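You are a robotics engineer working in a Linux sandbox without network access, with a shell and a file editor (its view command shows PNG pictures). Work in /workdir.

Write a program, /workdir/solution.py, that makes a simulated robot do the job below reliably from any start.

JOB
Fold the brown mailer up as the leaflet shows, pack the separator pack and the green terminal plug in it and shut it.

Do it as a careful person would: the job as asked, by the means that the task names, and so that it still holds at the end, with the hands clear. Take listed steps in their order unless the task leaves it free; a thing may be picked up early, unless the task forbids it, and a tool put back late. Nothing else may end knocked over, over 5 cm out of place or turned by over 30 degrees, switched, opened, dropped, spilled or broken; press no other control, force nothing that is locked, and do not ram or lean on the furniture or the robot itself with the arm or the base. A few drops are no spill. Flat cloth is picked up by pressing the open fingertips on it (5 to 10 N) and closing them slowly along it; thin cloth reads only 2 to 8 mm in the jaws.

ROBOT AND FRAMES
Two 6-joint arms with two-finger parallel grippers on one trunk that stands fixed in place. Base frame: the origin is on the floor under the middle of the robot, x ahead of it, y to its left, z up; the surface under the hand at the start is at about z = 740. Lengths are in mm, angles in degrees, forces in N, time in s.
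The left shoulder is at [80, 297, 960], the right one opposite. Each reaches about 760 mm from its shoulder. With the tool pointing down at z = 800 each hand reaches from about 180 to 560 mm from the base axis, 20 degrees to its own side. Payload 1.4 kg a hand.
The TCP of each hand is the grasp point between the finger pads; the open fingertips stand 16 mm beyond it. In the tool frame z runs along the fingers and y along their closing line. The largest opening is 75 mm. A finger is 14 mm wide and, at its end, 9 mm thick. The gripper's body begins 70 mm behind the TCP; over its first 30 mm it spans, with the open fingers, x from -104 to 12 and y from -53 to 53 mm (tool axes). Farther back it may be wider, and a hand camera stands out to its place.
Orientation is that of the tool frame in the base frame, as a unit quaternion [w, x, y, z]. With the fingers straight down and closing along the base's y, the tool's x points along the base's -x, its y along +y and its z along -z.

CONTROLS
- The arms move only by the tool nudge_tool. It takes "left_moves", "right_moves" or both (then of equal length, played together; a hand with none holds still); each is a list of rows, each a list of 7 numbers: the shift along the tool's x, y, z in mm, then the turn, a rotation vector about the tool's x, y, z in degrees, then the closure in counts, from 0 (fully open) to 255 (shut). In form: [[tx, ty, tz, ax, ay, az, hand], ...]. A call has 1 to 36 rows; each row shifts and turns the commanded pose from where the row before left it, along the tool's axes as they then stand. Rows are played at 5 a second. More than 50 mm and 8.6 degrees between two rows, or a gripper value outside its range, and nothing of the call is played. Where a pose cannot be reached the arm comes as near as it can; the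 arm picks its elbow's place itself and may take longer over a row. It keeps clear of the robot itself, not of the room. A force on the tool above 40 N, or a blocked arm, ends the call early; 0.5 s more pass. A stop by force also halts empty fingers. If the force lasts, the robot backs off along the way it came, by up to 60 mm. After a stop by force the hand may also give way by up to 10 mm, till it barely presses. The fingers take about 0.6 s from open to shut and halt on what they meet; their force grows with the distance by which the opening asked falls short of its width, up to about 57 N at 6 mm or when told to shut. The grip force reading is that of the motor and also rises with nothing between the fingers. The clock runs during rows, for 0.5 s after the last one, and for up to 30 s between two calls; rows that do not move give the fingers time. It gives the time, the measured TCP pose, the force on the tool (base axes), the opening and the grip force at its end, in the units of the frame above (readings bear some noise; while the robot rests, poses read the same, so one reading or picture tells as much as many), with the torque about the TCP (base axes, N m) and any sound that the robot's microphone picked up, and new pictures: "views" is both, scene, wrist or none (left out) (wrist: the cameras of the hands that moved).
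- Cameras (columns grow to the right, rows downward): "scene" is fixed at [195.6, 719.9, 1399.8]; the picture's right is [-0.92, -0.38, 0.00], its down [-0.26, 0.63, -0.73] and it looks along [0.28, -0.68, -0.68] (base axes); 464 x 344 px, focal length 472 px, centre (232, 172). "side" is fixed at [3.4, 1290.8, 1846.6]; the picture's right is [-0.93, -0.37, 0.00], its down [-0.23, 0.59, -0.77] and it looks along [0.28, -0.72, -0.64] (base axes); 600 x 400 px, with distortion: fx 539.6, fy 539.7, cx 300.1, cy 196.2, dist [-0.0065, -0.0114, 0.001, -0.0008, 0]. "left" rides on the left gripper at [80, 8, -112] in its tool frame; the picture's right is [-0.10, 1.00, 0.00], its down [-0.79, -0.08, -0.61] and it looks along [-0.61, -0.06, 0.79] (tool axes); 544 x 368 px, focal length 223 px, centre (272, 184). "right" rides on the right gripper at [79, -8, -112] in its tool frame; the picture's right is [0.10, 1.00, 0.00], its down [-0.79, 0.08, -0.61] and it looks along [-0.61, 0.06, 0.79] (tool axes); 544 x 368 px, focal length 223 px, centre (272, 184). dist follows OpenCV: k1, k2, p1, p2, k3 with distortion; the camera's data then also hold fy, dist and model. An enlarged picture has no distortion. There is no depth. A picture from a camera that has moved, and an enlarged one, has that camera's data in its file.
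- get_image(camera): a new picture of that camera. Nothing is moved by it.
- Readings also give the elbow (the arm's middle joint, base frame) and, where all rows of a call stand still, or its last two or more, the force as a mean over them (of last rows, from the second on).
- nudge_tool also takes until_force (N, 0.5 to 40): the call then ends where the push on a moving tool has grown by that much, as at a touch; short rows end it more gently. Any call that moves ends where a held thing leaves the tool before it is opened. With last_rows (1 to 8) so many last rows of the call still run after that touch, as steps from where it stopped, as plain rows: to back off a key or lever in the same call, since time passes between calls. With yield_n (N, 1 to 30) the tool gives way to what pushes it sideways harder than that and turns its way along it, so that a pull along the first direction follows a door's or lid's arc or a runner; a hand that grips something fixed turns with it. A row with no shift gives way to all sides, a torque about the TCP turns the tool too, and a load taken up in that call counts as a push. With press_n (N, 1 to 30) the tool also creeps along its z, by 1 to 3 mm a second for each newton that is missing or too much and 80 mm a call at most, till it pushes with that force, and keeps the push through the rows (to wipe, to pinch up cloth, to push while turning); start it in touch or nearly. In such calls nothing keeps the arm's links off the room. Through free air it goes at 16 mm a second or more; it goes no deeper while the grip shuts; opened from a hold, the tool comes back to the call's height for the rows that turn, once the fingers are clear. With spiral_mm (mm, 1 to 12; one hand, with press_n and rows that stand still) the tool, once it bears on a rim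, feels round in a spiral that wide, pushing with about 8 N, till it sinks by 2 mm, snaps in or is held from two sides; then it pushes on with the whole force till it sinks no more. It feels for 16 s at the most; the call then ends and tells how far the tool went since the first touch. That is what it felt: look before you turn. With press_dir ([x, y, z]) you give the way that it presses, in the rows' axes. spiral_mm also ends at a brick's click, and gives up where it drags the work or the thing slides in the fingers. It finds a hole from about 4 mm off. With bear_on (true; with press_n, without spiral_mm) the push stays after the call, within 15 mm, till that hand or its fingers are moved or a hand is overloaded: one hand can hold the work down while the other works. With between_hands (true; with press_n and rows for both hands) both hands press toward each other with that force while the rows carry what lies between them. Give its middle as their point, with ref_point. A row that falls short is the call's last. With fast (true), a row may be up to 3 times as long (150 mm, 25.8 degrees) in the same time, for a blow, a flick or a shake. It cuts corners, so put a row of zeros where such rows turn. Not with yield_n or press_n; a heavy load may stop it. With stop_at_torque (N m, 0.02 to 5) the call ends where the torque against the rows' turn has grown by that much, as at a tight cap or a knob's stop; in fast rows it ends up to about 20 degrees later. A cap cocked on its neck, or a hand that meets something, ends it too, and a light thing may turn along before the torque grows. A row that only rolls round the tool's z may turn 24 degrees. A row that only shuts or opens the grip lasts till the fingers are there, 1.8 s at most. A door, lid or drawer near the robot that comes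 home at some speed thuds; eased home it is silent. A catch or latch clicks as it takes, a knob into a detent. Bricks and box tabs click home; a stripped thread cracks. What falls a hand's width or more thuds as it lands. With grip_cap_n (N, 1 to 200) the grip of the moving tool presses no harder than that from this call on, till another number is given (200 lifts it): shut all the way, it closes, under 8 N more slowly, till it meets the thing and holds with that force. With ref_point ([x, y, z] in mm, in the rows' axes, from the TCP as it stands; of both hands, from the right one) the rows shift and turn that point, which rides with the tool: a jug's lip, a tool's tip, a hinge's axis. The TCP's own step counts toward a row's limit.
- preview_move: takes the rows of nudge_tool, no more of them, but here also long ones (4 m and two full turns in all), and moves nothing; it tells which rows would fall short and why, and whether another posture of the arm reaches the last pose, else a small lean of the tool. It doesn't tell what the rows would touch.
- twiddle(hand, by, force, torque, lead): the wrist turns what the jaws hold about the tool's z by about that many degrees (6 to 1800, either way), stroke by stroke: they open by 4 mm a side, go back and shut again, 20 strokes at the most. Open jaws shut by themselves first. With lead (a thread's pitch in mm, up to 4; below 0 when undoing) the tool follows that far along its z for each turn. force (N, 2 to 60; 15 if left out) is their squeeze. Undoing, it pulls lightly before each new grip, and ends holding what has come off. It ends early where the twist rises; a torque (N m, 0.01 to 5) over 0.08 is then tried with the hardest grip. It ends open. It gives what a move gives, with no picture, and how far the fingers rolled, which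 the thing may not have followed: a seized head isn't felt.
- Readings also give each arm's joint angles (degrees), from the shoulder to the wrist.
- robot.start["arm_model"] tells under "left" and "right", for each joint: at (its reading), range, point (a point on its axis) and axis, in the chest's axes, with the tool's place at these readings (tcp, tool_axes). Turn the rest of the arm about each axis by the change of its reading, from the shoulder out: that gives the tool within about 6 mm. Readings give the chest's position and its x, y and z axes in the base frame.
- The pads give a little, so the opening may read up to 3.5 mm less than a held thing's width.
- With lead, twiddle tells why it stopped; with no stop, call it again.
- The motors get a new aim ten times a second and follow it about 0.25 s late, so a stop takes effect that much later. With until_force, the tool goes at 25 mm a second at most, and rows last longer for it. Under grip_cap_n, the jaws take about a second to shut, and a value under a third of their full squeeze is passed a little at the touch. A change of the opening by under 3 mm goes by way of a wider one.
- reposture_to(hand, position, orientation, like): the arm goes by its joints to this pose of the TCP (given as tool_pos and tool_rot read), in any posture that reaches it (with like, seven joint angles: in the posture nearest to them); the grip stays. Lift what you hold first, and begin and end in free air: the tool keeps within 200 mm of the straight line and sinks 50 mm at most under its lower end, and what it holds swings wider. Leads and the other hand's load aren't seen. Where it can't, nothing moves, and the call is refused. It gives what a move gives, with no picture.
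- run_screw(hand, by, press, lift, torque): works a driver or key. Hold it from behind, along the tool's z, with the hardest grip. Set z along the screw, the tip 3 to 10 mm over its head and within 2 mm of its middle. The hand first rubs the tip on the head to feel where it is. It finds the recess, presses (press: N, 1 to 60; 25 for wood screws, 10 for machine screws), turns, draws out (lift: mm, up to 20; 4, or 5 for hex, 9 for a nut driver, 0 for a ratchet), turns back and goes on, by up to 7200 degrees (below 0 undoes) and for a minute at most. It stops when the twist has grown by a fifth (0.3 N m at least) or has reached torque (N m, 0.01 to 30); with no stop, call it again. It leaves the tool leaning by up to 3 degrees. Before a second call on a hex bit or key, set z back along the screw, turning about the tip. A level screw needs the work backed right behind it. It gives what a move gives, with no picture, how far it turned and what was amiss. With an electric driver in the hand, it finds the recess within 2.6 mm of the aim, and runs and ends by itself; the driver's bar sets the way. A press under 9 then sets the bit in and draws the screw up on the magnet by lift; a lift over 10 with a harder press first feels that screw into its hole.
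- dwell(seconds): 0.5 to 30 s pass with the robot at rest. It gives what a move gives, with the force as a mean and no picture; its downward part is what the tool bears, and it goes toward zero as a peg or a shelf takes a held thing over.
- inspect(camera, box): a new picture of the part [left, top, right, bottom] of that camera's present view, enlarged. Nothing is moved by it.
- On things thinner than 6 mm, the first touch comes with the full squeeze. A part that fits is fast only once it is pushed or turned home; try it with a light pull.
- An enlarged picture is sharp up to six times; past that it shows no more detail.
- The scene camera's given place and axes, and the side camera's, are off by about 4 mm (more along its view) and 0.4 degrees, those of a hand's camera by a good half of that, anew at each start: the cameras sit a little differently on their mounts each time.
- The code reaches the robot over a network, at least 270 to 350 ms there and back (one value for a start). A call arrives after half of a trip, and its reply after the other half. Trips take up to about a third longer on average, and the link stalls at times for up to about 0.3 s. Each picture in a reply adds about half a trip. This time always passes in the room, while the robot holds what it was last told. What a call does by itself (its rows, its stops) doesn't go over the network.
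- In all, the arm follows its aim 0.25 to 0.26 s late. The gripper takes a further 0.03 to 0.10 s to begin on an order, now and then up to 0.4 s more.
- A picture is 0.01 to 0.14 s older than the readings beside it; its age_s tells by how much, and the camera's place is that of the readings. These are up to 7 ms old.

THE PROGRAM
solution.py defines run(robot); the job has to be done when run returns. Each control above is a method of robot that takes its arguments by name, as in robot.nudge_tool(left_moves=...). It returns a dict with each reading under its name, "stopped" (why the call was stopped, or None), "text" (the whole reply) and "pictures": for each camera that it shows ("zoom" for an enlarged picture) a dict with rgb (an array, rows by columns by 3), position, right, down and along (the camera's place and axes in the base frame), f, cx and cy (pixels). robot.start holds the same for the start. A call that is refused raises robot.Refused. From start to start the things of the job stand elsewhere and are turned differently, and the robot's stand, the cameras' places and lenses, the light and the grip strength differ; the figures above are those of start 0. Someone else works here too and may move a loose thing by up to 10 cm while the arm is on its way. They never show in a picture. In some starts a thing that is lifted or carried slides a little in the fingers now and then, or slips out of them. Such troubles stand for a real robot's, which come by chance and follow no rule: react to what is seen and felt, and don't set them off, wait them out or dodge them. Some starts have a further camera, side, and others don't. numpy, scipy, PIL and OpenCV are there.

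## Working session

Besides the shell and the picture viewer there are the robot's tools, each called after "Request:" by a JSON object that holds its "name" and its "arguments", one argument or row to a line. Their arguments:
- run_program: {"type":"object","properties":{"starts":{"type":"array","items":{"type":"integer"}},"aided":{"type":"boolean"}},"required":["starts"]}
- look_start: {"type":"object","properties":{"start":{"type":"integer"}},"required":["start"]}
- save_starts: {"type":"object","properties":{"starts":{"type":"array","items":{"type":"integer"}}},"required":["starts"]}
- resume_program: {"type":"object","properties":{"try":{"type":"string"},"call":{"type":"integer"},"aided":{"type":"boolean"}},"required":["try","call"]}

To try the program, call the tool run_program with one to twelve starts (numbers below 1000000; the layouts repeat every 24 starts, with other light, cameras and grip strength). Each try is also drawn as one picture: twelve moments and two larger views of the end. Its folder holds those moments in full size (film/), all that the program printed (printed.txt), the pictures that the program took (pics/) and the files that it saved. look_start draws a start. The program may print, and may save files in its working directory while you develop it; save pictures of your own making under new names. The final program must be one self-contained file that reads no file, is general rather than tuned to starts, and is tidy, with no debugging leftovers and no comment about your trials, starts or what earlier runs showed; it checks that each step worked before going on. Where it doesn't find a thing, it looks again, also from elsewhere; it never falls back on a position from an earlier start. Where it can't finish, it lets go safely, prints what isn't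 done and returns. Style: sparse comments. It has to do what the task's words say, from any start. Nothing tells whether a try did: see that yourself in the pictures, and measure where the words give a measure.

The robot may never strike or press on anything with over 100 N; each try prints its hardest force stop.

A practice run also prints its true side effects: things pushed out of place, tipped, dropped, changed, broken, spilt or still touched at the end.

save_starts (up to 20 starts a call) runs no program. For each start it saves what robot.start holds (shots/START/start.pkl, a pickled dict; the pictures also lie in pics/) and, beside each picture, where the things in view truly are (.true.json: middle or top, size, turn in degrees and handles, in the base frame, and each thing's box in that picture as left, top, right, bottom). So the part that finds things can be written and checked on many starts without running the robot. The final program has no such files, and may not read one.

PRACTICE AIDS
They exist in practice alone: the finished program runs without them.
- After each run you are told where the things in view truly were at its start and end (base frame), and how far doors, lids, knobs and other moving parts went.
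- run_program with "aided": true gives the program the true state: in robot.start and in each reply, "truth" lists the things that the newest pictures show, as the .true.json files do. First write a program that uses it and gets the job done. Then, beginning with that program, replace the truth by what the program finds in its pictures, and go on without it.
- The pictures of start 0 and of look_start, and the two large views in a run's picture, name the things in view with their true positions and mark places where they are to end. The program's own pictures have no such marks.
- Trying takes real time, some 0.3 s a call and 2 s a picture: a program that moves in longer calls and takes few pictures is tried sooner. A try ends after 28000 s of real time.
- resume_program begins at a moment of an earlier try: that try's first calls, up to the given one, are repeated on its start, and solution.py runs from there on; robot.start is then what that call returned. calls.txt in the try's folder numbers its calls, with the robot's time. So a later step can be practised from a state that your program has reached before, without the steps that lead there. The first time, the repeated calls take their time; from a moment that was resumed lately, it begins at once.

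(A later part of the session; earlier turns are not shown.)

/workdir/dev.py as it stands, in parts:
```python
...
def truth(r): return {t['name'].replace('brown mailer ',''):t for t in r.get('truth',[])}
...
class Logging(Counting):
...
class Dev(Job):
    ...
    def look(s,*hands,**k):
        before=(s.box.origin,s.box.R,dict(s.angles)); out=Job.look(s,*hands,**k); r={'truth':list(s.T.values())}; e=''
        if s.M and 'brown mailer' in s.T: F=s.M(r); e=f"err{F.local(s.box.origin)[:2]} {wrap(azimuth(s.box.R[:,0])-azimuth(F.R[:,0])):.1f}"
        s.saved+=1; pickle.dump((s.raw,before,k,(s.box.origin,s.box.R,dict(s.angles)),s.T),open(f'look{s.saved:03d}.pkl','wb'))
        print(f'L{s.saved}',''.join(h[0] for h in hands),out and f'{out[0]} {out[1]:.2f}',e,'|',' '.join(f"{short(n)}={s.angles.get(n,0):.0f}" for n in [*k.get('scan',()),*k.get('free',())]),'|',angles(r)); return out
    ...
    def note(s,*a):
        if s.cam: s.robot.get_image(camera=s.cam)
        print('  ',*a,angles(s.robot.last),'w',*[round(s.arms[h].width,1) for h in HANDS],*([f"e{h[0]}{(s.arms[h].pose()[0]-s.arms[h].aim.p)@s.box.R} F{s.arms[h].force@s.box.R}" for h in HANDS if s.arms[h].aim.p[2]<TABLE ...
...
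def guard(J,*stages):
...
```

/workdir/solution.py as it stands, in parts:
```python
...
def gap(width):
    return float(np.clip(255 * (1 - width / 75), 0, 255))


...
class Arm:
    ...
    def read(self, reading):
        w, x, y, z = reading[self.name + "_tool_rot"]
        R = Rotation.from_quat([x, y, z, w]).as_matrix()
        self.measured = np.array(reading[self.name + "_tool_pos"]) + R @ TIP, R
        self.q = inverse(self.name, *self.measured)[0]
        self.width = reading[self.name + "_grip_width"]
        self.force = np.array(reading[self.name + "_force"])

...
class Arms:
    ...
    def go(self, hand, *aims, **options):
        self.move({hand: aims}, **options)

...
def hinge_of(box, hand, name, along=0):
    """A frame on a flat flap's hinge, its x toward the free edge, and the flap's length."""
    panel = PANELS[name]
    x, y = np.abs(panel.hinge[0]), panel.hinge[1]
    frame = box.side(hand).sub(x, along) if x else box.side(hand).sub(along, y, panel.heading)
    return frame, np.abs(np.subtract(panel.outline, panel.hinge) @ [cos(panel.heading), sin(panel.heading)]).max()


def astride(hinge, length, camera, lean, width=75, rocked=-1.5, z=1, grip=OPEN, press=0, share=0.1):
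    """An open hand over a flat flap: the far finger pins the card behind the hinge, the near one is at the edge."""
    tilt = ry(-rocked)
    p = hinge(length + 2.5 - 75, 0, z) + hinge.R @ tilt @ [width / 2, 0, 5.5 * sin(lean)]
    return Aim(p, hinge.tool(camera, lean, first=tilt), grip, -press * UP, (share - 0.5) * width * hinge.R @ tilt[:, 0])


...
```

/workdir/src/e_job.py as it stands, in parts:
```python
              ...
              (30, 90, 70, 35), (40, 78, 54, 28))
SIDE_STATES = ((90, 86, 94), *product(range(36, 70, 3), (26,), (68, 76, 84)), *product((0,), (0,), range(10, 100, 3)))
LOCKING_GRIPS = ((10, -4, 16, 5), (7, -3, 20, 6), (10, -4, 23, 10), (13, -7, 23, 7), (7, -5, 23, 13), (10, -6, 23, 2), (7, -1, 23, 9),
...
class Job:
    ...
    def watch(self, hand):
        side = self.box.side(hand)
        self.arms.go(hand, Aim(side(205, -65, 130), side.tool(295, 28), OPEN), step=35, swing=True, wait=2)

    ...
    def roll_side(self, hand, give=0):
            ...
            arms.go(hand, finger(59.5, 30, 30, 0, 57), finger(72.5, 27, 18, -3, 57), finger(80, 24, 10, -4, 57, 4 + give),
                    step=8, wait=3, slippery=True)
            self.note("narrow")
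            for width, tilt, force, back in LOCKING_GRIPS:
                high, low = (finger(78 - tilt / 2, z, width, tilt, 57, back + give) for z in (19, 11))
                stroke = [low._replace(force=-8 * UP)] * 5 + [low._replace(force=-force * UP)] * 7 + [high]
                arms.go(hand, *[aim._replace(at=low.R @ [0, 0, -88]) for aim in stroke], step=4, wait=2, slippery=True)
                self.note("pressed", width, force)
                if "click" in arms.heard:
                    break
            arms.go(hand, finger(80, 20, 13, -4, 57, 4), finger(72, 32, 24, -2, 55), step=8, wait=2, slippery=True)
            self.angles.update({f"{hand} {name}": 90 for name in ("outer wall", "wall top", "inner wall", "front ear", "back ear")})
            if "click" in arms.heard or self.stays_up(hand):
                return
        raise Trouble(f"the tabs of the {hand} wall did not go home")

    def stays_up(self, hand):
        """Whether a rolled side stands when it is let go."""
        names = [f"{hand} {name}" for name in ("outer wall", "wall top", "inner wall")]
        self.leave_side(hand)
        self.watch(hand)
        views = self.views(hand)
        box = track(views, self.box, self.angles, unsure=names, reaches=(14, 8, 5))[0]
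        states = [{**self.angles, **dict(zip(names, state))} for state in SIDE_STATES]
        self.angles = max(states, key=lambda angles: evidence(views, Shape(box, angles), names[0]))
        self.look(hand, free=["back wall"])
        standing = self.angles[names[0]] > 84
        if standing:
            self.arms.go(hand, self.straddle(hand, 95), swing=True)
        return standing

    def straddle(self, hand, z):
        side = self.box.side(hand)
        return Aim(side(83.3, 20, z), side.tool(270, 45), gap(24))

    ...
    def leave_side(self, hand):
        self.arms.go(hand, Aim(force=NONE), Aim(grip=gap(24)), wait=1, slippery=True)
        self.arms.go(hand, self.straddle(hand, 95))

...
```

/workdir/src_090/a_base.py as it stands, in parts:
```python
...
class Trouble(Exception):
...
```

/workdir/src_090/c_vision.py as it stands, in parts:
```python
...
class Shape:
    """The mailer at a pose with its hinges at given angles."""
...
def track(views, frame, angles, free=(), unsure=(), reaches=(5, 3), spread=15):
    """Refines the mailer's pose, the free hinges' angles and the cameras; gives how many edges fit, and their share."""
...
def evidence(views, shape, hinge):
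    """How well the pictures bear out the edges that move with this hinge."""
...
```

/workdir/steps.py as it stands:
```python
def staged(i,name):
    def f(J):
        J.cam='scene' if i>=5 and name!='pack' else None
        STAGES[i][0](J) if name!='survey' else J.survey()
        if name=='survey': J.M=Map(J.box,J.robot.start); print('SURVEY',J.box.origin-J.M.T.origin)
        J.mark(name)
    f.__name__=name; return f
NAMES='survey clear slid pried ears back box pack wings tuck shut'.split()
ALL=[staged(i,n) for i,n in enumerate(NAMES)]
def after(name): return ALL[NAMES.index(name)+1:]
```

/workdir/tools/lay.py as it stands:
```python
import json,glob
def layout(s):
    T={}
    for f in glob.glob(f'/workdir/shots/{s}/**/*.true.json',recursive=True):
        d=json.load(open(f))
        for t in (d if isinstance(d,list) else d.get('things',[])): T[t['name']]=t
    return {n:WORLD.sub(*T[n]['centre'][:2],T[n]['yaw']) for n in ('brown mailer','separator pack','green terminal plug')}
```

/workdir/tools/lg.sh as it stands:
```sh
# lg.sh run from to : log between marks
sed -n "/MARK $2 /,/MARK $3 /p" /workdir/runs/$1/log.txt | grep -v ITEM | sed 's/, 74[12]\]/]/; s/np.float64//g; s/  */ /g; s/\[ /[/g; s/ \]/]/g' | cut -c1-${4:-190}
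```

```bash
cd /workdir && python3 tools/quick.py | tail -1; cat > drv4.py <<'E'
exec(open('/workdir/dev.py').read())
class Sab(Dev):
    def pry(s,hand,name,along,lean,enough):
        Dev.pry(s,hand,name,along,lean,enough)
        if 'inner' in name and s.sab:
            arms=s.arms
            def over(*a,**k): return astride(*hinge_of(s.box,hand,name,along),270,lean,*a,**k)
            arms.go(hand,over(z=15),over(z=9),over(z=5),step=15,wait=1)
            arms.go(hand,over(press=15,share=.3),wait=1)
            arms.go(hand,*[over(w,r,grip=gap(w),press=15) for w,r in ((70,5),(66,12),(62,18),(56,24),(48,28),(40,30),(32,30),(s.sab,30))],wait=4,slippery=True,grip_cap_n=200)
            s.note('SAB')
            arms.go(hand,*[over(75,25,press=6)]*3,over(75,20,z=30),over(z=65),wait=2,slippery=True)
            s.look(hand,scan={name:(0,90)})
def run(robot):
    J=Sab(Logging(robot)); J.robot.last=robot.start
    m=truth(robot.start)['brown mailer']['centre']
    J.sab={473:26,311:32,347:22}.get(round(m[0]),0)
    guard(J,*ALL[:7])
E
cp drv4.py solution.py
```

```text
ok
```

Request:
{"name": "run_program", "arguments": {
  "starts": [93,37,114,110],
  "aided": true
}}

```text
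start 93: the program ran to its end; ended at 1051 s after 719 calls; force stops 0; side effects: none; picture: runs/091_start93/film.png
truly, at the start (base frame, mm): brown mailer middle [473.0, -40.0, 741.0], turned -157.0 degrees; separator pack middle [456.0, 230.0, 749.0], turned 46.0 degrees; brown mailer inside top [475.0, -44.0, 742.0], turned -157.0 degrees; green terminal plug middle [451.0, -345.0, 749.0], turned -5.0 degrees; brown mailer right back ear middle [406.0, -157.0, 741.0], turned to 0.0 degrees (shut 90.0, open 0.0); brown mailer right inner wall middle [307.0, -109.0, 741.0], turned to 0.0 degrees (shut 90.0, open 0.0); brown mailer right lid wing middle [445.0, -233.0, 741.0], turned to 0.0 degrees (shut 90.0, open 0.0); brown mailer right wall top middle [336.0, -97.0, 741.0], turned to 0.0 degrees (shut 90.0, open 0.0); brown mailer right outer wall middle [366.0, -84.0, 741.0], turned to -0.0 degrees (shut 90.0, open 0.0); brown mailer back wall middle [505.0, -117.0, 741.0], turned to -0.0 degrees (shut 90.0, open 0.0); brown mailer lid middle [537.0, -193.0, 741.0], turned to -0.0 degrees (shut 90.0, open 0.0); brown mailer right front ear middle [343.0, -5.0, 741.0], turned to -0.0 degrees (shut 90.0, open 0.0); brown mailer tuck flap middle [567.0, -266.0, 741.0], turned to -0.0 degrees (shut 90.0, open 0.0); brown mailer front wall middle [441.0, 37.0, 741.0], turned to 0.0 degrees (shut 90.0, open 0.0); brown mailer left lid wing middle [629.0, -156.0, 741.0], turned to 0.0 degrees (shut 90.0, open 0.0); brown mailer left back ear middle [603.0, -75.0, 741.0], turned to 0.0 degrees (shut 90.0, open 0.0)
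truly, at the end (base frame, mm): brown mailer middle [389.0, 11.0, 741.0], turned -88.0 degrees; separator pack middle [369.0, 403.0, 749.0], turned 3.0 degrees; brown mailer inside top [393.0, 11.0, 742.0], turned -88.0 degrees; green terminal plug middle [393.0, -412.0, 749.0], turned 1.0 degrees; brown mailer left lid wing middle [444.0, 113.0, 854.0], turned to -1.1 degrees (shut 90.0, open 0.0); brown mailer right lid wing middle [451.0, -87.0, 855.0], turned to 0.6 degrees (shut 90.0, open 0.0); brown mailer left wall top middle [386.0, 95.0, 801.0], turned to 87.9 degrees (shut 90.0, open 0.0); brown mailer right inner wall middle [394.0, -131.0, 780.0], turned to 94.0 degrees (shut 90.0, open 0.0); brown mailer right front ear middle [361.0, -73.0, 770.0], turned to 90.0 degrees (shut 90.0, open 0.0); brown mailer left outer wall middle [386.0, 97.0, 771.0], turned to 89.5 degrees (shut 90.0, open 0.0); brown mailer left front ear middle [355.0, 93.0, 770.0], turned to 89.5 degrees (shut 90.0, open 0.0); brown mailer tuck flap middle [451.0, 13.0, 932.0], turned to 0.0 degrees (shut 90.0, open 0.0); brown mailer left inner wall middle [386.0, 92.0, 772.0], turned to 91.4 degrees (shut 90.0, open 0.0); brown mailer right wall top middle [395.0, -136.0, 751.0], turned to 1.2 degrees (shut 90.0, open 0.0); brown mailer left back ear middle [417.0, 96.0, 770.0], turned to 89.5 degrees (shut 90.0, open 0.0); brown mailer right outer wall middle [394.0, -105.0, 746.0], turned to 9.5 degrees (shut 90.0, open 0.0)
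truly, parts that move: brown mailer right back ear turns from 90 (shut) to 0 (open) degrees: 0 at the start, 0 to 172 on the way, 90 at the end; brown mailer right inner wall turns from 90 (shut) to 0 (open) degrees: 0 at the start, -0.1 to 156.4 on the way, 94 at the end; brown mailer right lid wing turns from 90 (shut) to 0 (open) degrees: 0 at the start, 0 to 1.1 on the way, 0.6 at the end; brown mailer right wall top turns from 90 (shut) to 0 (open) degrees: 0 at the start, -0.7 to 13.8 on the way, 1.2 at the end; brown mailer right outer wall turns from 90 (shut) to 0 (open) degrees: -0 at the start, -0.1 to 19 on the way, 9.5 at the end; brown mailer back wall turns from 90 (shut) to 0 (open) degrees: -0 at the start, -0.8 to 90.4 on the way, 88.1 at the end; brown mailer lid turns from 90 (shut) to 0 (open) degrees: -0 at the start, -2.2 to 0.6 on the way, -0.9 at the end; brown mailer right front ear turns from 90 (shut) to 0 (open) degrees: -0 at the start, -11.1 to 160 on the way, 90 at the end
END

start 37: the program ran to its end; ended at 890 s after 573 calls; force stops 0; side effects: spares box left back ear is still touched; picture: runs/091_start37/film.png
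truly, at the start (base frame, mm): brown mailer middle [311.0, 144.0, 741.0], turned -92.0 degrees; separator pack middle [467.0, 443.0, 749.0], turned -107.0 degrees; brown mailer inside top [315.0, 144.0, 742.0], turned -92.0 degrees; green terminal plug middle [278.0, -158.0, 749.0], turned 115.0 degrees; brown mailer right wall top middle [306.0, -4.0, 741.0], turned to 0.0 degrees (shut 90.0, open 0.0); brown mailer right outer wall middle [307.0, 28.0, 741.0], turned to -0.0 degrees (shut 90.0, open 0.0); brown mailer right inner wall middle [305.0, -36.0, 741.0], turned to 0.0 degrees (shut 90.0, open 0.0); brown mailer right front ear middle [225.0, 40.0, 741.0], turned to -0.0 degrees (shut 90.0, open 0.0); brown mailer right back ear middle [389.0, 35.0, 741.0], turned to 0.0 degrees (shut 90.0, open 0.0); brown mailer front wall middle [228.0, 147.0, 741.0], turned to 0.0 degrees (shut 90.0, open 0.0); brown mailer back wall middle [394.0, 142.0, 741.0], turned to -0.0 degrees (shut 90.0, open 0.0); brown mailer right lid wing middle [474.0, 39.0, 741.0], turned to 0.0 degrees (shut 90.0, open 0.0); brown mailer lid middle [477.0, 139.0, 741.0], turned to -0.0 degrees (shut 90.0, open 0.0); brown mailer left front ear middle [233.0, 254.0, 741.0], turned to -0.0 degrees (shut 90.0, open 0.0); brown mailer left outer wall middle [315.0, 260.0, 741.0], turned to -0.0 degrees (shut 90.0, open 0.0); brown mailer left back ear middle [396.0, 248.0, 741.0], turned to 0.0 degrees (shut 90.0, open 0.0)
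truly, at the end (base frame, mm): brown mailer middle [442.0, -4.0, 741.0], turned -98.0 degrees; separator pack middle [467.0, 443.0, 749.0], turned -107.0 degrees; brown mailer inside top [445.0, -4.0, 742.0], turned -98.0 degrees; green terminal plug middle [383.0, -406.0, 749.0], turned 86.0 degrees; brown mailer left back ear middle [487.0, 73.0, 772.0], turned to 94.0 degrees (shut 90.0, open 0.0); brown mailer left outer wall middle [457.0, 111.0, 741.0], turned to 0.2 degrees (shut 90.0, open 0.0); brown mailer left front ear middle [401.0, 110.0, 769.0], turned to -0.5 degrees (shut 90.0, open 0.0); brown mailer left wall top middle [462.0, 143.0, 741.0], turned to 1.4 degrees (shut 90.0, open 0.0); brown mailer back wall middle [499.0, -11.0, 771.0], turned to 82.1 degrees (shut 90.0, open 0.0); brown mailer left inner wall middle [466.0, 171.0, 756.0], turned to 29.3 degrees (shut 90.0, open 0.0); brown mailer left lid wing middle [525.0, 86.0, 853.0], turned to -1.1 degrees (shut 90.0, open 0.0); brown mailer front wall middle [387.0, 4.0, 771.0], turned to 86.4 degrees (shut 90.0, open 0.0); brown mailer lid middle [511.0, -13.0, 852.0], turned to -1.1 degrees (shut 90.0, open 0.0); brown mailer right inner wall middle [421.0, -149.0, 779.0], turned to 88.6 degrees (shut 90.0, open 0.0); brown mailer right wall top middle [421.0, -150.0, 749.0], turned to 0.6 degrees (shut 90.0, open 0.0); brown mailer right back ear middle [464.0, -94.0, 773.0], turned to 83.2 degrees (shut 90.0, open 0.0)
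truly, parts that move: brown mailer right wall top turns from 90 (shut) to 0 (open) degrees: 0 at the start, -0.9 to 12.8 on the way, 0.6 at the end; brown mailer right outer wall turns from 90 (shut) to 0 (open) degrees: -0 at the start, -1.3 to 21.7 on the way, 7.4 at the end; brown mailer right inner wall turns from 90 (shut) to 0 (open) degrees: 0 at the start, -0.1 to 152.7 on the way, 88.6 at the end; brown mailer right front ear turns from 90 (shut) to 0 (open) degrees: -0 at the start, -12.4 to 149.1 on the way, 67 at the end; brown mailer right back ear turns from 90 (shut) to 0 (open) degrees: 0 at the start, 0 to 172 on the way, 83.2 at the end; brown mailer front wall turns from 90 (shut) to 0 (open) degrees: 0 at the start, 0 to 147 on the way, 86.4 at the end; brown mailer back wall turns from 90 (shut) to 0 (open) degrees: -0 at the start, -0.9 to 91.2 on the way, 82.1 at the end; brown mailer right lid wing turns from 90 (shut) to 0 (open) degrees: 0 at the start, 0 to 1.3 on the way, 0.7 at the end
TROUBLE the tabs of the right wall did not go home ['f:4', '

start 114: the program ran to its end; ended at 844 s after 588 calls; force stops 0; side effects: none; picture: runs/091_start114/film.png
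truly, at the start (base frame, mm): brown mailer middle [347.0, 98.0, 741.0], turned -65.0 degrees; separator pack middle [449.0, 315.0, 750.0], turned -180.0 degrees; brown mailer inside top [351.0, 99.0, 742.0], turned -65.0 degrees; green terminal plug middle [551.0, -166.0, 749.0], turned 94.0 degrees; brown mailer left outer wall middle [298.0, 202.0, 741.0], turned to 0.0 degrees (shut 90.0, open 0.0); brown mailer left back ear middle [375.0, 229.0, 741.0], turned to 0.0 degrees (shut 90.0, open 0.0); brown mailer left wall top middle [284.0, 231.0, 741.0], turned to 0.0 degrees (shut 90.0, open 0.0); brown mailer left inner wall middle [270.0, 260.0, 741.0], turned to 0.0 degrees (shut 90.0, open 0.0); brown mailer left front ear middle [228.0, 159.0, 741.0], turned to -0.0 degrees (shut 90.0, open 0.0); brown mailer back wall middle [423.0, 134.0, 741.0], turned to -0.0 degrees (shut 90.0, open 0.0); brown mailer left lid wing middle [455.0, 260.0, 741.0], turned to -0.0 degrees (shut 90.0, open 0.0); brown mailer front wall middle [272.0, 62.0, 741.0], turned to -0.0 degrees (shut 90.0, open 0.0); brown mailer lid middle [497.0, 169.0, 741.0], turned to -0.0 degrees (shut 90.0, open 0.0); brown mailer right back ear middle [467.0, 36.0, 741.0], turned to 0.0 degrees (shut 90.0, open 0.0); brown mailer right outer wall middle [397.0, -7.0, 741.0], turned to -0.0 degrees (shut 90.0, open 0.0); brown mailer tuck flap middle [569.0, 203.0, 741.0], turned to 0.0 degrees (shut 90.0, open 0.0)
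truly, at the end (base frame, mm): brown mailer middle [387.0, 7.0, 741.0], turned -89.0 degrees; separator pack middle [377.0, 395.0, 749.0], turned -177.0 degrees; brown mailer inside top [391.0, 8.0, 742.0], turned -89.0 degrees; green terminal plug middle [380.0, -386.0, 749.0], turned -1.0 degrees; brown mailer left lid wing middle [445.0, 108.0, 854.0], turned to 0.2 degrees (shut 90.0, open 0.0); brown mailer right lid wing middle [448.0, -92.0, 854.0], turned to 0.1 degrees (shut 90.0, open 0.0); brown mailer left wall top middle [386.0, 91.0, 801.0], turned to 85.8 degrees (shut 90.0, open 0.0); brown mailer right inner wall middle [389.0, -147.0, 779.0], turned to 72.7 degrees (shut 90.0, open 0.0); brown mailer right front ear middle [356.0, -76.0, 771.0], turned to 89.9 degrees (shut 90.0, open 0.0); brown mailer left outer wall middle [386.0, 94.0, 771.0], turned to 89.5 degrees (shut 90.0, open 0.0); brown mailer left front ear middle [354.0, 91.0, 771.0], turned to 89.5 degrees (shut 90.0, open 0.0); brown mailer tuck flap middle [452.0, 8.0, 932.0], turned to -0.0 degrees (shut 90.0, open 0.0); brown mailer left inner wall middle [386.0, 88.0, 772.0], turned to 93.5 degrees (shut 90.0, open 0.0); brown mailer right wall top middle [389.0, -140.0, 749.0], turned to 0.2 degrees (shut 90.0, open 0.0); brown mailer left back ear middle [417.0, 92.0, 770.0], turned to 89.5 degrees (shut 90.0, open 0.0); brown mailer right back ear middle [420.0, -75.0, 770.0], turned to 89.9 degrees (shut 90.0, open 0.0)
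truly, parts that move: brown mailer left outer wall turns from 90 (shut) to 0 (open) degrees: 0 at the start, -0.3 to 90.5 on the way, 89.5 at the end; brown mailer left back ear turns from 90 (shut) to 0 (open) degrees: 0 at the start, 0 to 172 on the way, 89.5 at the end; brown mailer left wall top turns from 90 (shut) to 0 (open) degrees: 0 at the start, -1.8 to 87.4 on the way, 85.8 at the end; brown mailer left inner wall turns from 90 (shut) to 0 (open) degrees: 0 at the start, -0.5 to 129.5 on the way, 93.5 at the end; brown mailer left front ear turns from 90 (shut) to 0 (open) degrees: -0 at the start, -10.4 to 165.9 on the way, 89.5 at the end; brown mailer back wall turns from 90 (shut) to 0 (open) degrees: -0 at the start, -0.1 to 90.7 on the way, 87.4 at the end; brown mailer left lid wing turns from 90 (shut) to 0 (open) degrees: -0 at the start, -0 to 0.4 on the way, 0.2 at the end; brown mailer front wall turns from 90 (shut) to 0 (open) degrees: -0 at the start, -0 to 146.1 on the way, 85.3 at the end
END

start 110: the program ran to its end; ended at 792 s after 548 calls; force stops 0; side effects: none; picture: runs/091_start110/film.png
truly, at the start (base frame, mm): brown mailer middle [349.0, 155.0, 741.0], turned -113.0 degrees; separator pack middle [586.0, 331.0, 749.0], turned 3.0 degrees; brown mailer inside top [352.0, 153.0, 742.0], turned -113.0 degrees; green terminal plug middle [217.0, -340.0, 749.0], turned -13.0 degrees; brown mailer left front ear middle [315.0, 285.0, 741.0], turned to -0.0 degrees (shut 90.0, open 0.0); brown mailer left inner wall middle [419.0, 321.0, 741.0], turned to 0.0 degrees (shut 90.0, open 0.0); brown mailer left wall top middle [407.0, 291.0, 741.0], turned to 0.0 degrees (shut 90.0, open 0.0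); brown mailer left outer wall middle [394.0, 262.0, 741.0], turned to -0.0 degrees (shut 90.0, open 0.0); brown mailer front wall middle [272.0, 187.0, 741.0], turned to 0.0 degrees (shut 90.0, open 0.0); brown mailer left back ear middle [466.0, 221.0, 741.0], turned to 0.0 degrees (shut 90.0, open 0.0)
truly, at the end (base frame, mm): brown mailer middle [393.0, 1.0, 741.0], turned -89.0 degrees; separator pack middle [392.0, 461.0, 749.0], turned 1.0 degrees; brown mailer inside top [397.0, 1.0, 742.0], turned -89.0 degrees; green terminal plug middle [217.0, -340.0, 749.0], turned -13.0 degrees; brown mailer left lid wing middle [455.0, 102.0, 854.0], turned to -0.0 degrees (shut 90.0, open 0.0); brown mailer right lid wing middle [458.0, -98.0, 854.0], turned to 0.2 degrees (shut 90.0, open 0.0); brown mailer left wall top middle [392.0, 85.0, 801.0], turned to 87.2 degrees (shut 90.0, open 0.0); brown mailer right wall top middle [395.0, -83.0, 801.0], turned to 89.1 degrees (shut 90.0, open 0.0); brown mailer right front ear middle [363.0, -83.0, 771.0], turned to 89.5 degrees (shut 90.0, open 0.0); brown mailer left outer wall middle [392.0, 87.0, 771.0], turned to 89.5 degrees (shut 90.0, open 0.0); brown mailer left front ear middle [360.0, 84.0, 771.0], turned to 89.4 degrees (shut 90.0, open 0.0); brown mailer right outer wall middle [395.0, -85.0, 771.0], turned to 89.6 degrees (shut 90.0, open 0.0); brown mailer left inner wall middle [392.0, 82.0, 772.0], turned to 92.1 degrees (shut 90.0, open 0.0); brown mailer tuck flap middle [464.0, 2.0, 932.0], turned to -0.0 degrees (shut 90.0, open 0.0); brown mailer right inner wall middle [395.0, -81.0, 772.0], turned to 91.3 degrees (shut 90.0, open 0.0); brown mailer left back ear middle [424.0, 85.0, 771.0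], turned to 89.4 degrees (shut 90.0, open 0.0)
truly, parts that move: brown mailer left front ear turns from 90 (shut) to 0 (open) degrees: -0 at the start, -10.2 to 168.5 on the way, 89.4 at the end; brown mailer left inner wall turns from 90 (shut) to 0 (open) degrees: 0 at the start, -0.5 to 128.8 on the way, 92.1 at the end; brown mailer left wall top turns from 90 (shut) to 0 (open) degrees: 0 at the start, 0 to 88.5 on the way, 87.2 at the end; brown mailer left outer wall turns from 90 (shut) to 0 (open) degrees: -0 at the start, -0.2 to 90.5 on the way, 89.5 at the end; brown mailer front wall turns from 90 (shut) to 0 (open) degrees: 0 at the start, 0 to 146 on the way, 87 at the end; brown mailer left back ear turns from 90 (shut) to 0 (open) degrees: 0 at the start, 0 to 172 on the way, 89.4 at the end; brown mailer right inner wall turns from 90 (shut) to 0 (open) degrees: 0 at the start, 0 to 130.7 on the way, 91.3 at the end; brown mailer right back ear turns from 90 (shut) to 0 (open) degrees: 0 at the start, 0 to 172 on the way, 89.4 at the end
END
```

```bash
cd /workdir && cp final_b.py solution.py; for s in 93 114 37; do echo == $s; grep -A1 "SAB" runs/091_start$s/log.txt | cut -c1-130 | grep -v "^--"; tools/lg.sh 091_start$s ears back 140 | grep -E "^L|over" | tail -6; tools/lg.sh 091_start$s back box 140 | grep -vE "pressed (7|13)|pressed 10 23|STOP" | head -14; done
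```

```text
== 93
   SAB ([313, 9, 741], -89, 0) liw=70 w 28.9 59.6
L5 l 277 0.98 err[ 1.9 -1.3] 0.3 | liw=37 | ([313, 9, 741], -89, 0) liw=35
   SAB ([315, 10, 741], -88, 0) lbe=23 liw=35 rwt=8 w 59.4 25.2
L15 r 262 1.00 err[2.1 0.5] 0.1 | riw=49 | ([315, 10, 741], -88, 0) lbe=23 liw=35 riw=48
L22 r 353 0.87 err[-3.7 -1.8] 0.2 | bw=30 fw=92 | ([347, 41], -45, 0) bw=31 fw=91 lbe=94 liw=34 riw=48
 over ([348, 48], -42, 0) bw=31 fw=90 lbe=94 liw=34 rfe=160 riw=103 rwt=4 w 1.5 0.3 el[1.1 -3.1 -3.1] F[-3. 0.3 10.2] er[-2.6 7.6 12.9] F[3.
L23 r 348 0.82 err[-1.2 -1.2] 0.9 | rfe=92 fw=90 | ([348, 48], -42, 0) bw=31 fw=90 lbe=94 liw=34 riw=57
L24 l 232 0.62 err[1. -4.2] 1.4 | bw=30 fw=91 | ([348, 47], -42, 0) bw=31 fw=88 riw=41
L25 l 261 0.78 err[1.8 -0.5] 0.4 | lbe=93 bw=31 | ([348, 47], -42, 0) bw=31 fw=88 riw=41
L26 r 465 0.87 err[-2.1 -1.1] 0.5 | riw=43 bw=84 l=0 rbe=90 fw=88 rfe=90 | ([417, 17], -89, 0) bw=86 fw=88 liw=34 l=-2 riw=45
MARK back call 556 t 796.3
 up ([417, 17], -89, 0) bw=86 riw=57 row=5 w 0.8 53.9 el[-2.5 -4.3 -2.4] F[-0.7 -0.2 13.2] er[5. -6.2 -4.1] F[3. -3. 2.]
 over ([417, 17], -89, 0) bw=86 liw=34 rbe=96 row=5 w 0.8 40.1 el[-2.5 -4.2 -2.4] F[-0.8 -1.2 13.4] er[2.6 -4.2 -1.6] F[2.6 -2.6 3.1]
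 narrow ([418, 17], -89, 0) bw=87 rbe=96 riw=57 row=5 w 0.8 10.6 el[-2.6 -4.1 -2.5] F[-0.7 -1.9 13.2] er[-0.7 -2.8 -0.9] F[2. -3.9 3.3]
 pressed 10 16 ([417, 18], -90, 0) bw=87 rbe=95 rfe=85 riw=57 row=3 w 0.8 10.6 el[-2.5 -3.9 -2.6] F[-1. -1.8 13.5] er[1.7 -0.6 2.] F[0.1 0.3
L27 r 437 0.83 err[-0.1 0.6] 0.4 | bw=86 | ([418, 17], -90, 0) bw=87 fw=88 liw=34 l=-2 riw=57
 up ([419, 17], -89, 0) bw=88 riw=129 row=19 rwt=9 w 0.8 53.7 el[-2.1 -2.9 -3.1] F[-0.4 -1. 11.] er[2.8 0.6 0.5] F[3.5 -3. 2.8]
 over ([420, 16], -89, 0) bw=88 rbe=96 riw=153 row=10 rwt=7 w 0.8 40.9 el[-2. -2.9 -3.1] F[0. -0.7 11.1] er[-2.8 -4.4 -0.5] F[2.5 -1.2 3.5]
 narrow ([420, 16], -89, 0) bw=88 rbe=96 riw=156 row=14 rwt=7 w 0.8 10.0 el[-2.1 -2.9 -3.2] F[-0.3 -0.5 11.] er[-4.5 -2. 2.5] F[2.1 -4. 3.1]
 pressed 10 16 ([420, 16], -89, 0) bw=88 rbe=96 riw=156 row=13 rwt=10 w 0.8 10.0 el[-2. -2.8 -3.2] F[-0.3 -1. 12.8] er[-3.1 2.4 5.2] F[-1. -
L28 r 316 0.77 err[-0.2 1.] 0.3 | bw=85 | ([419, 16], -90, 0) bw=88 fw=88 liw=34 l=-2 rbe=95 riw=94
L29 l 405 0.90 err[4.6 -1.9] 0.8 | liw=34 bw=87 l=-1 lbe=89 fw=90 | ([420, 16], -90, 0) bw=88 fw=87 liw=34 riw=94 row=10
 over ([420, 16], -90, 0) bw=88 fw=87 lfe=167 riw=94 row=10 w 0.2 0.8 el[0. 2.1 0.1] F[1.2 3.4 -1.] er[2. -8. -3.9] F[1.8 -1.8 12.8]
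L30 l 437 0.91 err[4.4 -1.5] 0.8 | lfe=93 fw=90 | ([420, 16], -90, 0) bw=88 fw=87 lfe=94 liw=34 riw=94 row=10
== 114
   SAB ([301, 8, 741], -88, 0) liw=71 lwt=-2 w 25.4 60.3
L5 l 230 0.98 err[-2.3 -1.1] 0.0 | liw=36 | ([301, 8, 741], -89, 0) liw=35
   SAB ([302, 8, 741], -89, 0) lbe=20 liw=35 riw=95 rwt=12 w 59.5 21.1
L13 r 208 0.94 err[-1.6 -0.2] 0.4 | riw=50 | ([302, 8, 741], -89, 0) lbe=20 liw=35 riw=49
L22 r 317 0.84 err[-5.7 -3.] -0.2 | bw=30 fw=92 | ([344, 48], -44, 0) bw=32 fw=91 lbe=95 liw=34 riw=48
 over ([345, 57], -40, 0) bw=32 fw=90 lbe=95 liw=34 rfe=162 riw=113 rwt=5 w 1.3 0.1 el[-4.7 -2.4 -1.4] F[-1.7 -1.6 10.9] er[-2.7 9.8 11.5] F
L23 r 331 0.79 err[-5.2 -2.4] -0.1 | rfe=91 fw=91 | ([346, 56], -41, 0) bw=32 fw=90 lbe=95 liw=34 riw=63
L24 l 294 0.80 err[-2.3 -4.8] 0.5 | bw=30 fw=91 | ([346, 55], -42, 0) bw=32 fw=88 lbe=95 riw=33
L25 l 253 0.84 err[-1.4 -0.8] 0.1 | lbe=95 bw=31 | ([346, 56], -42, 0) bw=32 fw=88 lbe=95 riw=33
L26 r 396 0.86 err[-2.4 -4.6] 0.1 | riw=56 bw=85 l=-0 rbe=90 fw=87 rfe=90 | ([414, 14], -92, 0) bw=86 fw=87 liw=34 l=-2 riw=50
MARK back call 471 t 672.3
 up ([414, 14], -92, 0) bw=86 riw=134 row=2 rwt=8 w 0.9 53.9 el[-1.2 -2.9 0.4] F[0.7 -0.6 13.5] er[0. 0.8 -2.4] F[3.8 -3.2 2.9]
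 over ([414, 14], -92, 0) bw=86 rbe=95 riw=73 row=8 w 0.9 39.8 el[-1.2 -2.9 0.4] F[-0.9 -0.8 13.1] er[-0.6 -2.4 -3.6] F[3.2 -1.9 3.1]
 narrow ([415, 13], -92, 0) bw=86 rbe=94 riw=73 row=8 w 0.9 10.7 el[-1.2 -2.8 0.3] F[-0.6 -0.9 13.4] er[0.4 0.1 -1.6] F[2.9 -3.1 2.7]
 pressed 10 16 ([415, 13], -92, 0) bw=87 liw=34 rbe=86 riw=73 row=8 w 0.9 10.7 el[-1.2 -2.5 0.3] F[-0.1 -1.9 14.6] er[1.5 0.7 -4.4] F[0.2 0.
L27 r 292 0.74 err[-1.6 -4.6] -1.4 | bw=85 | ([415, 13], -92, 0) bw=87 fw=85 liw=34 l=-2 rbe=80 riw=73
L28 l 305 0.77 err[1. -1.9] -0.3 | liw=36 bw=86 l=1 lbe=91 fw=87 | ([415, 13], -92, 0) bw=87 fw=85 liw=34 riw=73 row=8
 over ([415, 13], -92, 0) bw=87 fw=85 lfe=166 riw=73 row=8 w 0.0 1.2 el[0.5 1.5 1.5] F[1.6 4. -0.2] er[0.1 -4.8 -6.5] F[0.6 -0.3 10.8]
L29 l 339 0.79 err[0.7 -1.8] -0.4 | lfe=92 fw=87 | ([415, 13], -92, 0) bw=87 fw=85 lfe=94 liw=34 riw=73 row=8
 up ([415, 13], -93, 0) lfe=94 liw=68 lwt=10 riw=73 row=8 w 54.1 1.2 el[-0.9 -1.8 1.9] F[-1.7 -3.2 2.3] er[0.1 -4.9 -6.5] F[-0.6 0.9 11.5]
 over ([415, 13], -93, 0) bw=87 liw=129 lwt=8 riw=73 row=8 w 40.4 1.2 el[3.6 -4. 0.3] F[-2.4 -2.1 3.6] er[0.3 -5. -6.5] F[-0.2 0.5 11.]
 narrow ([416, 12], -93, 0) bw=87 liw=125 lwt=54 riw=73 row=8 w 8.7 1.2 el[3.4 -0.8 4.2] F[-2. -4. 3.9] er[1.5 -5.1 -6.6] F[-1.1 0.9 11.5]
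 SOUND 563 heard: click, click
 pressed 10 16 ([416, 12], -93, 0) bw=87 riw=73 row=8 w 8.7 1.2 el[2.8 -0.7 -0.4] F[3.2 1.1 -5.4] er[1.5 -5.2 -6.6] F[0.8 0.3 13.3]
== 37
   SAB ([314, -3, 741], -90, 0) liw=58 w 35.1 59.6
L5 l 251 1.00 err[-0.7  1.1] -0.3 | liw=31 | ([314, -3, 741], -90, 0) liw=28
   SAB ([317, -5, 741], -91, 0) lbe=18 liw=28 riw=82 rwt=13 w 59.5 31.6
L14 r 262 0.98 err[-1.1 -1.2] 0.8 | riw=43 | ([317, -6, 741], -91, 0) lbe=18 liw=28 riw=42
L21 r 305 0.82 err[-5.2 -3.9] 1.1 | bw=12 fw=92 | ([361, 31], -47, 0) bw=14 fw=91 lbe=95 liw=27 riw=42
 over ([361, 31], -47, 0) bw=14 fw=91 lbe=95 liw=27 rfe=149 riw=102 rwt=5 w 1.6 0.0 el[-3.2 -3.2 -2.6] F[-0.1 0.1 10.8] er[-2.6 9.2 10.] F[4
L22 r 317 0.82 err[-3.5 -4.3] 1.3 | rfe=85 fw=92 | ([362, 31], -47, 0) bw=14 fw=91 lbe=95 liw=27 rfe=84 riw=56
L23 l 181 0.62 err[-3.1 -2.] 0.7 | bw=12 fw=90 | ([362, 31], -47, 0) bw=14 fw=88 lbe=95 rfe=84 riw=37
L24 l 228 0.75 err[-1.6 -1.4] 0.5 | lbe=95 bw=12 | ([362, 31], -47, 0) bw=14 fw=88 lbe=95 l=-2 rfe=84 riw=37
L25 r 460 0.89 err[-4.6 -3.9] 0.0 | riw=43 bw=78 l=-2 rbe=88 fw=88 rfe=83 | ([444, -5], -92, 0) bw=78 fw=88 liw=28 low=2 l=-2 rfe=84 riw=44
MARK back call 426 t 633.8
 up ([445, -5], -92, 0) bw=78 liw=29 low=2 rfe=84 riw=56 row=12 w 0.9 54.0 el[-1.8 -2.3 0.6] F[-1. -1.8 14.3] er[4.3 -5.4 -7.2] F[2.7 -4.4 2
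 over ([445, -5], -93, 0) bw=78 liw=29 low=2 rbe=95 rfe=83 riw=56 row=12 w 0.9 40.9 el[-1.7 -2.3 0.6] F[-0.8 -1.4 13.3] er[1.4 -3.5 -3.1] F[
 narrow ([447, -5], -92, 0) bw=78 liw=28 rbe=95 rfe=82 riw=56 row=12 w 0.9 9.1 el[-2.1 -2. 0.5] F[-0. -1.8 13.3] er[0.2 -0.9 -1.1] F[2. -3.4
 pressed 10 16 ([447, -5], -92, 0) bw=78 liw=28 rbe=95 rfe=81 riw=56 row=5 w 0.9 9.1 el[-2. -2. 0.4] F[-0.7 -2.7 15.3] er[1.1 2.7 1.6] F[-0.
L26 r 384 0.79 err[-3.3 -2.9] -0.5 | bw=78 | ([444, -4], -94, 0) bw=79 fw=87 liw=30 low=2 lwt=2 riw=55
 up ([445, -5], -94, 0) bw=80 liw=30 low=2 lwt=2 rfe=84 riw=128 row=22 rwt=9 w 0.9 53.9 el[-0.8 -1.3 -0.6] F[-0.8 -2.1 12.5] er[6.7 -0.5 -4.
 over ([445, -5], -94, 0) bw=80 liw=30 low=2 lwt=2 rbe=95 rfe=84 riw=153 row=12 rwt=7 w 0.9 40.0 el[-0.7 -1.3 -0.7] F[-0.2 -1.9 13.1] er[-0.
 narrow ([445, -5], -94, 0) bw=80 liw=30 low=2 lwt=2 rbe=95 rfe=83 row=15 w 0.9 9.9 el[-0.7 -1.3 -0.7] F[-0.2 -0.9 13.] er[-1.4 -0.5 -0.9] F
 pressed 10 16 ([445, -5], -94, 0) bw=80 liw=30 low=2 lwt=2 rbe=95 rfe=79 row=9 w 0.9 9.9 el[-0.5 -1.3 -0.7] F[-0.1 -1.1 13.4] er[2.4 2.6 -0
L27 r 342 0.70 err[-2.3 -2.9] -0.1 | bw=81 | ([443, -4], -96, 0) bw=81 fw=86 liw=32 low=2 lwt=2 rfe=67
 up ([444, -4], -96, 0) bw=81 liw=32 low=2 lwt=2 rbe=82 rfe=70 riw=127 row=13 rwt=4 w 0.9 54.4 el[-0.5 -0.9 -1.4] F[0.5 -1. 11.4] er[5.7 -2.
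 over ([444, -4], -96, 0) bw=81 liw=32 low=2 lwt=2 rfe=83 riw=152 row=6 rwt=6 w 0.9 40.1 el[-0.5 -0.9 -1.4] F[-0.7 -0.5 11.8] er[0.3 -2.2 -0
 narrow ([444, -4], -96, 0) bw=81 liw=32 low=2 lwt=2 rbe=95 rfe=82 row=11 w 0.9 9.2 el[-0.5 -0.9 -1.5] F[0.3 -1.6 11.1] er[-0.8 -1.7 -1.] F[
```

```bash
cd /workdir && python3 - <<'E'
p='src/e_job.py'; s=open(p).read()
old=s[s.index('    def stays_up(self, hand):'):s.index('    def straddle(self, hand, z):')]
new='''    def look_at_side(self, hand):
        """Lets go of a side that is not locked and sees how far it springs back."""
        names = [f"{hand} {name}" for name in ("outer wall", "wall top", "inner wall")]
        self.leave_side(hand)
        self.watch(hand)
        views = self.views(hand)
        box = track(views, self.box, self.angles, unsure=names, reaches=(14, 8, 5))[0]
        states = [{**self.angles, **dict(zip(names, state))} for state in LOOSE_SIDES]
        self.angles = max(states, key=lambda angles: evidence(views, Shape(box, angles), names[0]))
        self.look(hand, free=["back wall"])

'''
s=s.replace(old,new)
s=s.replace('''            if "click" in arms.heard or self.stays_up(hand):
                return
        raise Trouble(f"the tabs of the {hand} wall did not go home")''','''            if "click" in arms.heard:
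                return
            self.look_at_side(hand)
        raise Trouble(f"the tabs of the {hand} wall did not click home")''')
s=s.replace("SIDE_STATES = ((90, 86, 94), *product(range(36, 70, 3), (26,), (68, 76, 84)), *product((0,), (0,), range(10, 100, 3)))",
"LOOSE_SIDES = (*product(range(36, 70, 3), (26,), (68, 76, 84)), *product((0, 5, 10), (0,), range(10, 100, 3)))")
open(p,'w').write(s)
E
grep -c "click" runs/08[2-9]*/log.txt | awk -F: '{print $2}' | sort | uniq -c; grep -h "SOUND" runs/08[2-9]*/log.txt | sed 's/SOUND [0-9]*//' | sort | uniq -c; sed -n '/def roll_side/,/def look_at_side/p' src/e_job.py; python3 tools/quick.py | tail -1; for s in 93 110 37 114; do tools/lg.sh 091_start$s slid pried 60 | grep -E "^ +[0-9]" | awk '{printf "%s ",$1}'; echo; done
```

```text
      4 0
     42 2
     84     heard: click, click
    def roll_side(self, hand, give=0):
        """Lifts the side with one finger, rolls the inner wall down between both, and presses the tabs home with the palm."""
        arms = self.arms

        def finger(x, z, width, tilt, lean=45, back=0):
            side = self.box.side(hand)
            p = side(x, lean - 17 + back, z) + side.R @ ry(tilt)[:, 0] * width / 2
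            return Aim(p, side.tool(270, lean, first=ry(tilt)), gap(width))

        def pushing(outer, inner, width, tilt, depth):
            x, _, z = round_hinge(58.2, outer + inner, 6, depth)
            return finger(HALF_WIDTH + 65 * cos(outer) + x, max(65 * sin(outer) + z, 7), width, tilt)
        for _ in range(3):
            arms.heard, extra = "", max(self.angles[hand + " inner wall"] - 25, 0)
            if self.angles.get(hand + " outer wall", 0) < 20:
                arms.go(hand, finger(225, 80, 0, 35), swing=True)
                arms.go(hand, finger(225, 18, 0, 35), finger(225, 7, 0, 35), wait=1)
                lift = [pushing(outer, min(inner + 1.3 * extra, 88), *hold, depth + extra / 4) for outer, inner, *hold, depth in SIDE_LIFT]
            else:
                arms.go(hand, self.straddle(hand, 95), swing=True)
                lift = [finger(*stage) for stage in SIDE_CATCH]
            arms.go(hand, *lift, step=10, slippery=True)
            self.note("up")
            arms.go(hand, pushing(90, 90, 52, 22, 14), finger(44, 48, 44, 14, 50), finger(47, 37, 41, 6, 55), finger(48, 33, 40, 3, 57),
                    step=10, wait=1, slippery=True)
            self.note("over")
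            arms.settle(hand, tries=2)
            arms.go(hand, finger(59.5, 30, 30, 0, 57), finger(72.5, 27, 18, -3, 57), finger(80, 24, 10, -4, 57, 4 + give),
                    step=8, wait=3, slippery=True)
            self.note("narrow")
            for width, tilt, force, back in LOCKING_GRIPS:
                high, low = (finger(78 - tilt / 2, z, width, tilt, 57, back + give) for z in (19, 11))
                stroke = [low._replace(force=-8 * UP)] * 5 + [low._replace(force=-force * UP)] * 7 + [high]
                arms.go(hand, *[aim._replace(at=low.R @ [0, 0, -88]) for aim in stroke], step=4, wait=2, slippery=True)
                self.note("pressed", width, force)
                if "click" in arms.heard:
                    break
            arms.go(hand, finger(80, 20, 13, -4, 57, 4), finger(72, 32, 24, -2, 55), step=8, wait=2, slippery=True)
            self.angles.update({f"{hand} {name}": 90 for name in ("outer wall", "wall top", "inner wall", "front ear", "back ear")})
            if "click" in arms.heard:
                return
            self.look_at_side(hand)
        raise Trouble(f"the tabs of the {hand} wall did not click home")

    def look_at_side(self, hand):
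ok
61.9 65.7 60.9 63.5 64.0 63.2 61.7 64.0 65.6 60.4 64.8 
62.9 66.0 61.1 64.2 63.6 63.8 65.7 65.1 60.6 61.3 67.2 66.6 
65.7 63.1 61.6 64.5 63.7 62.9 64.8 63.9 60.6 66.0 
63.1 62.4 61.0 66.7 68.6 64.2 64.2 61.1 66.3 63.2 63.9 
```

```bash
cd /workdir && python3 - <<'E'
p='src/e_job.py'; s=open(p).read()
s=s.replace('''                if "click" in arms.heard:
                    break''','''                if arms.heard.count("click") > 1:
                    break''')
open(p,'w').write(s)
E
python3 tools/quick.py | tail -1; cp drv.py solution.py
```

```text
ok
```

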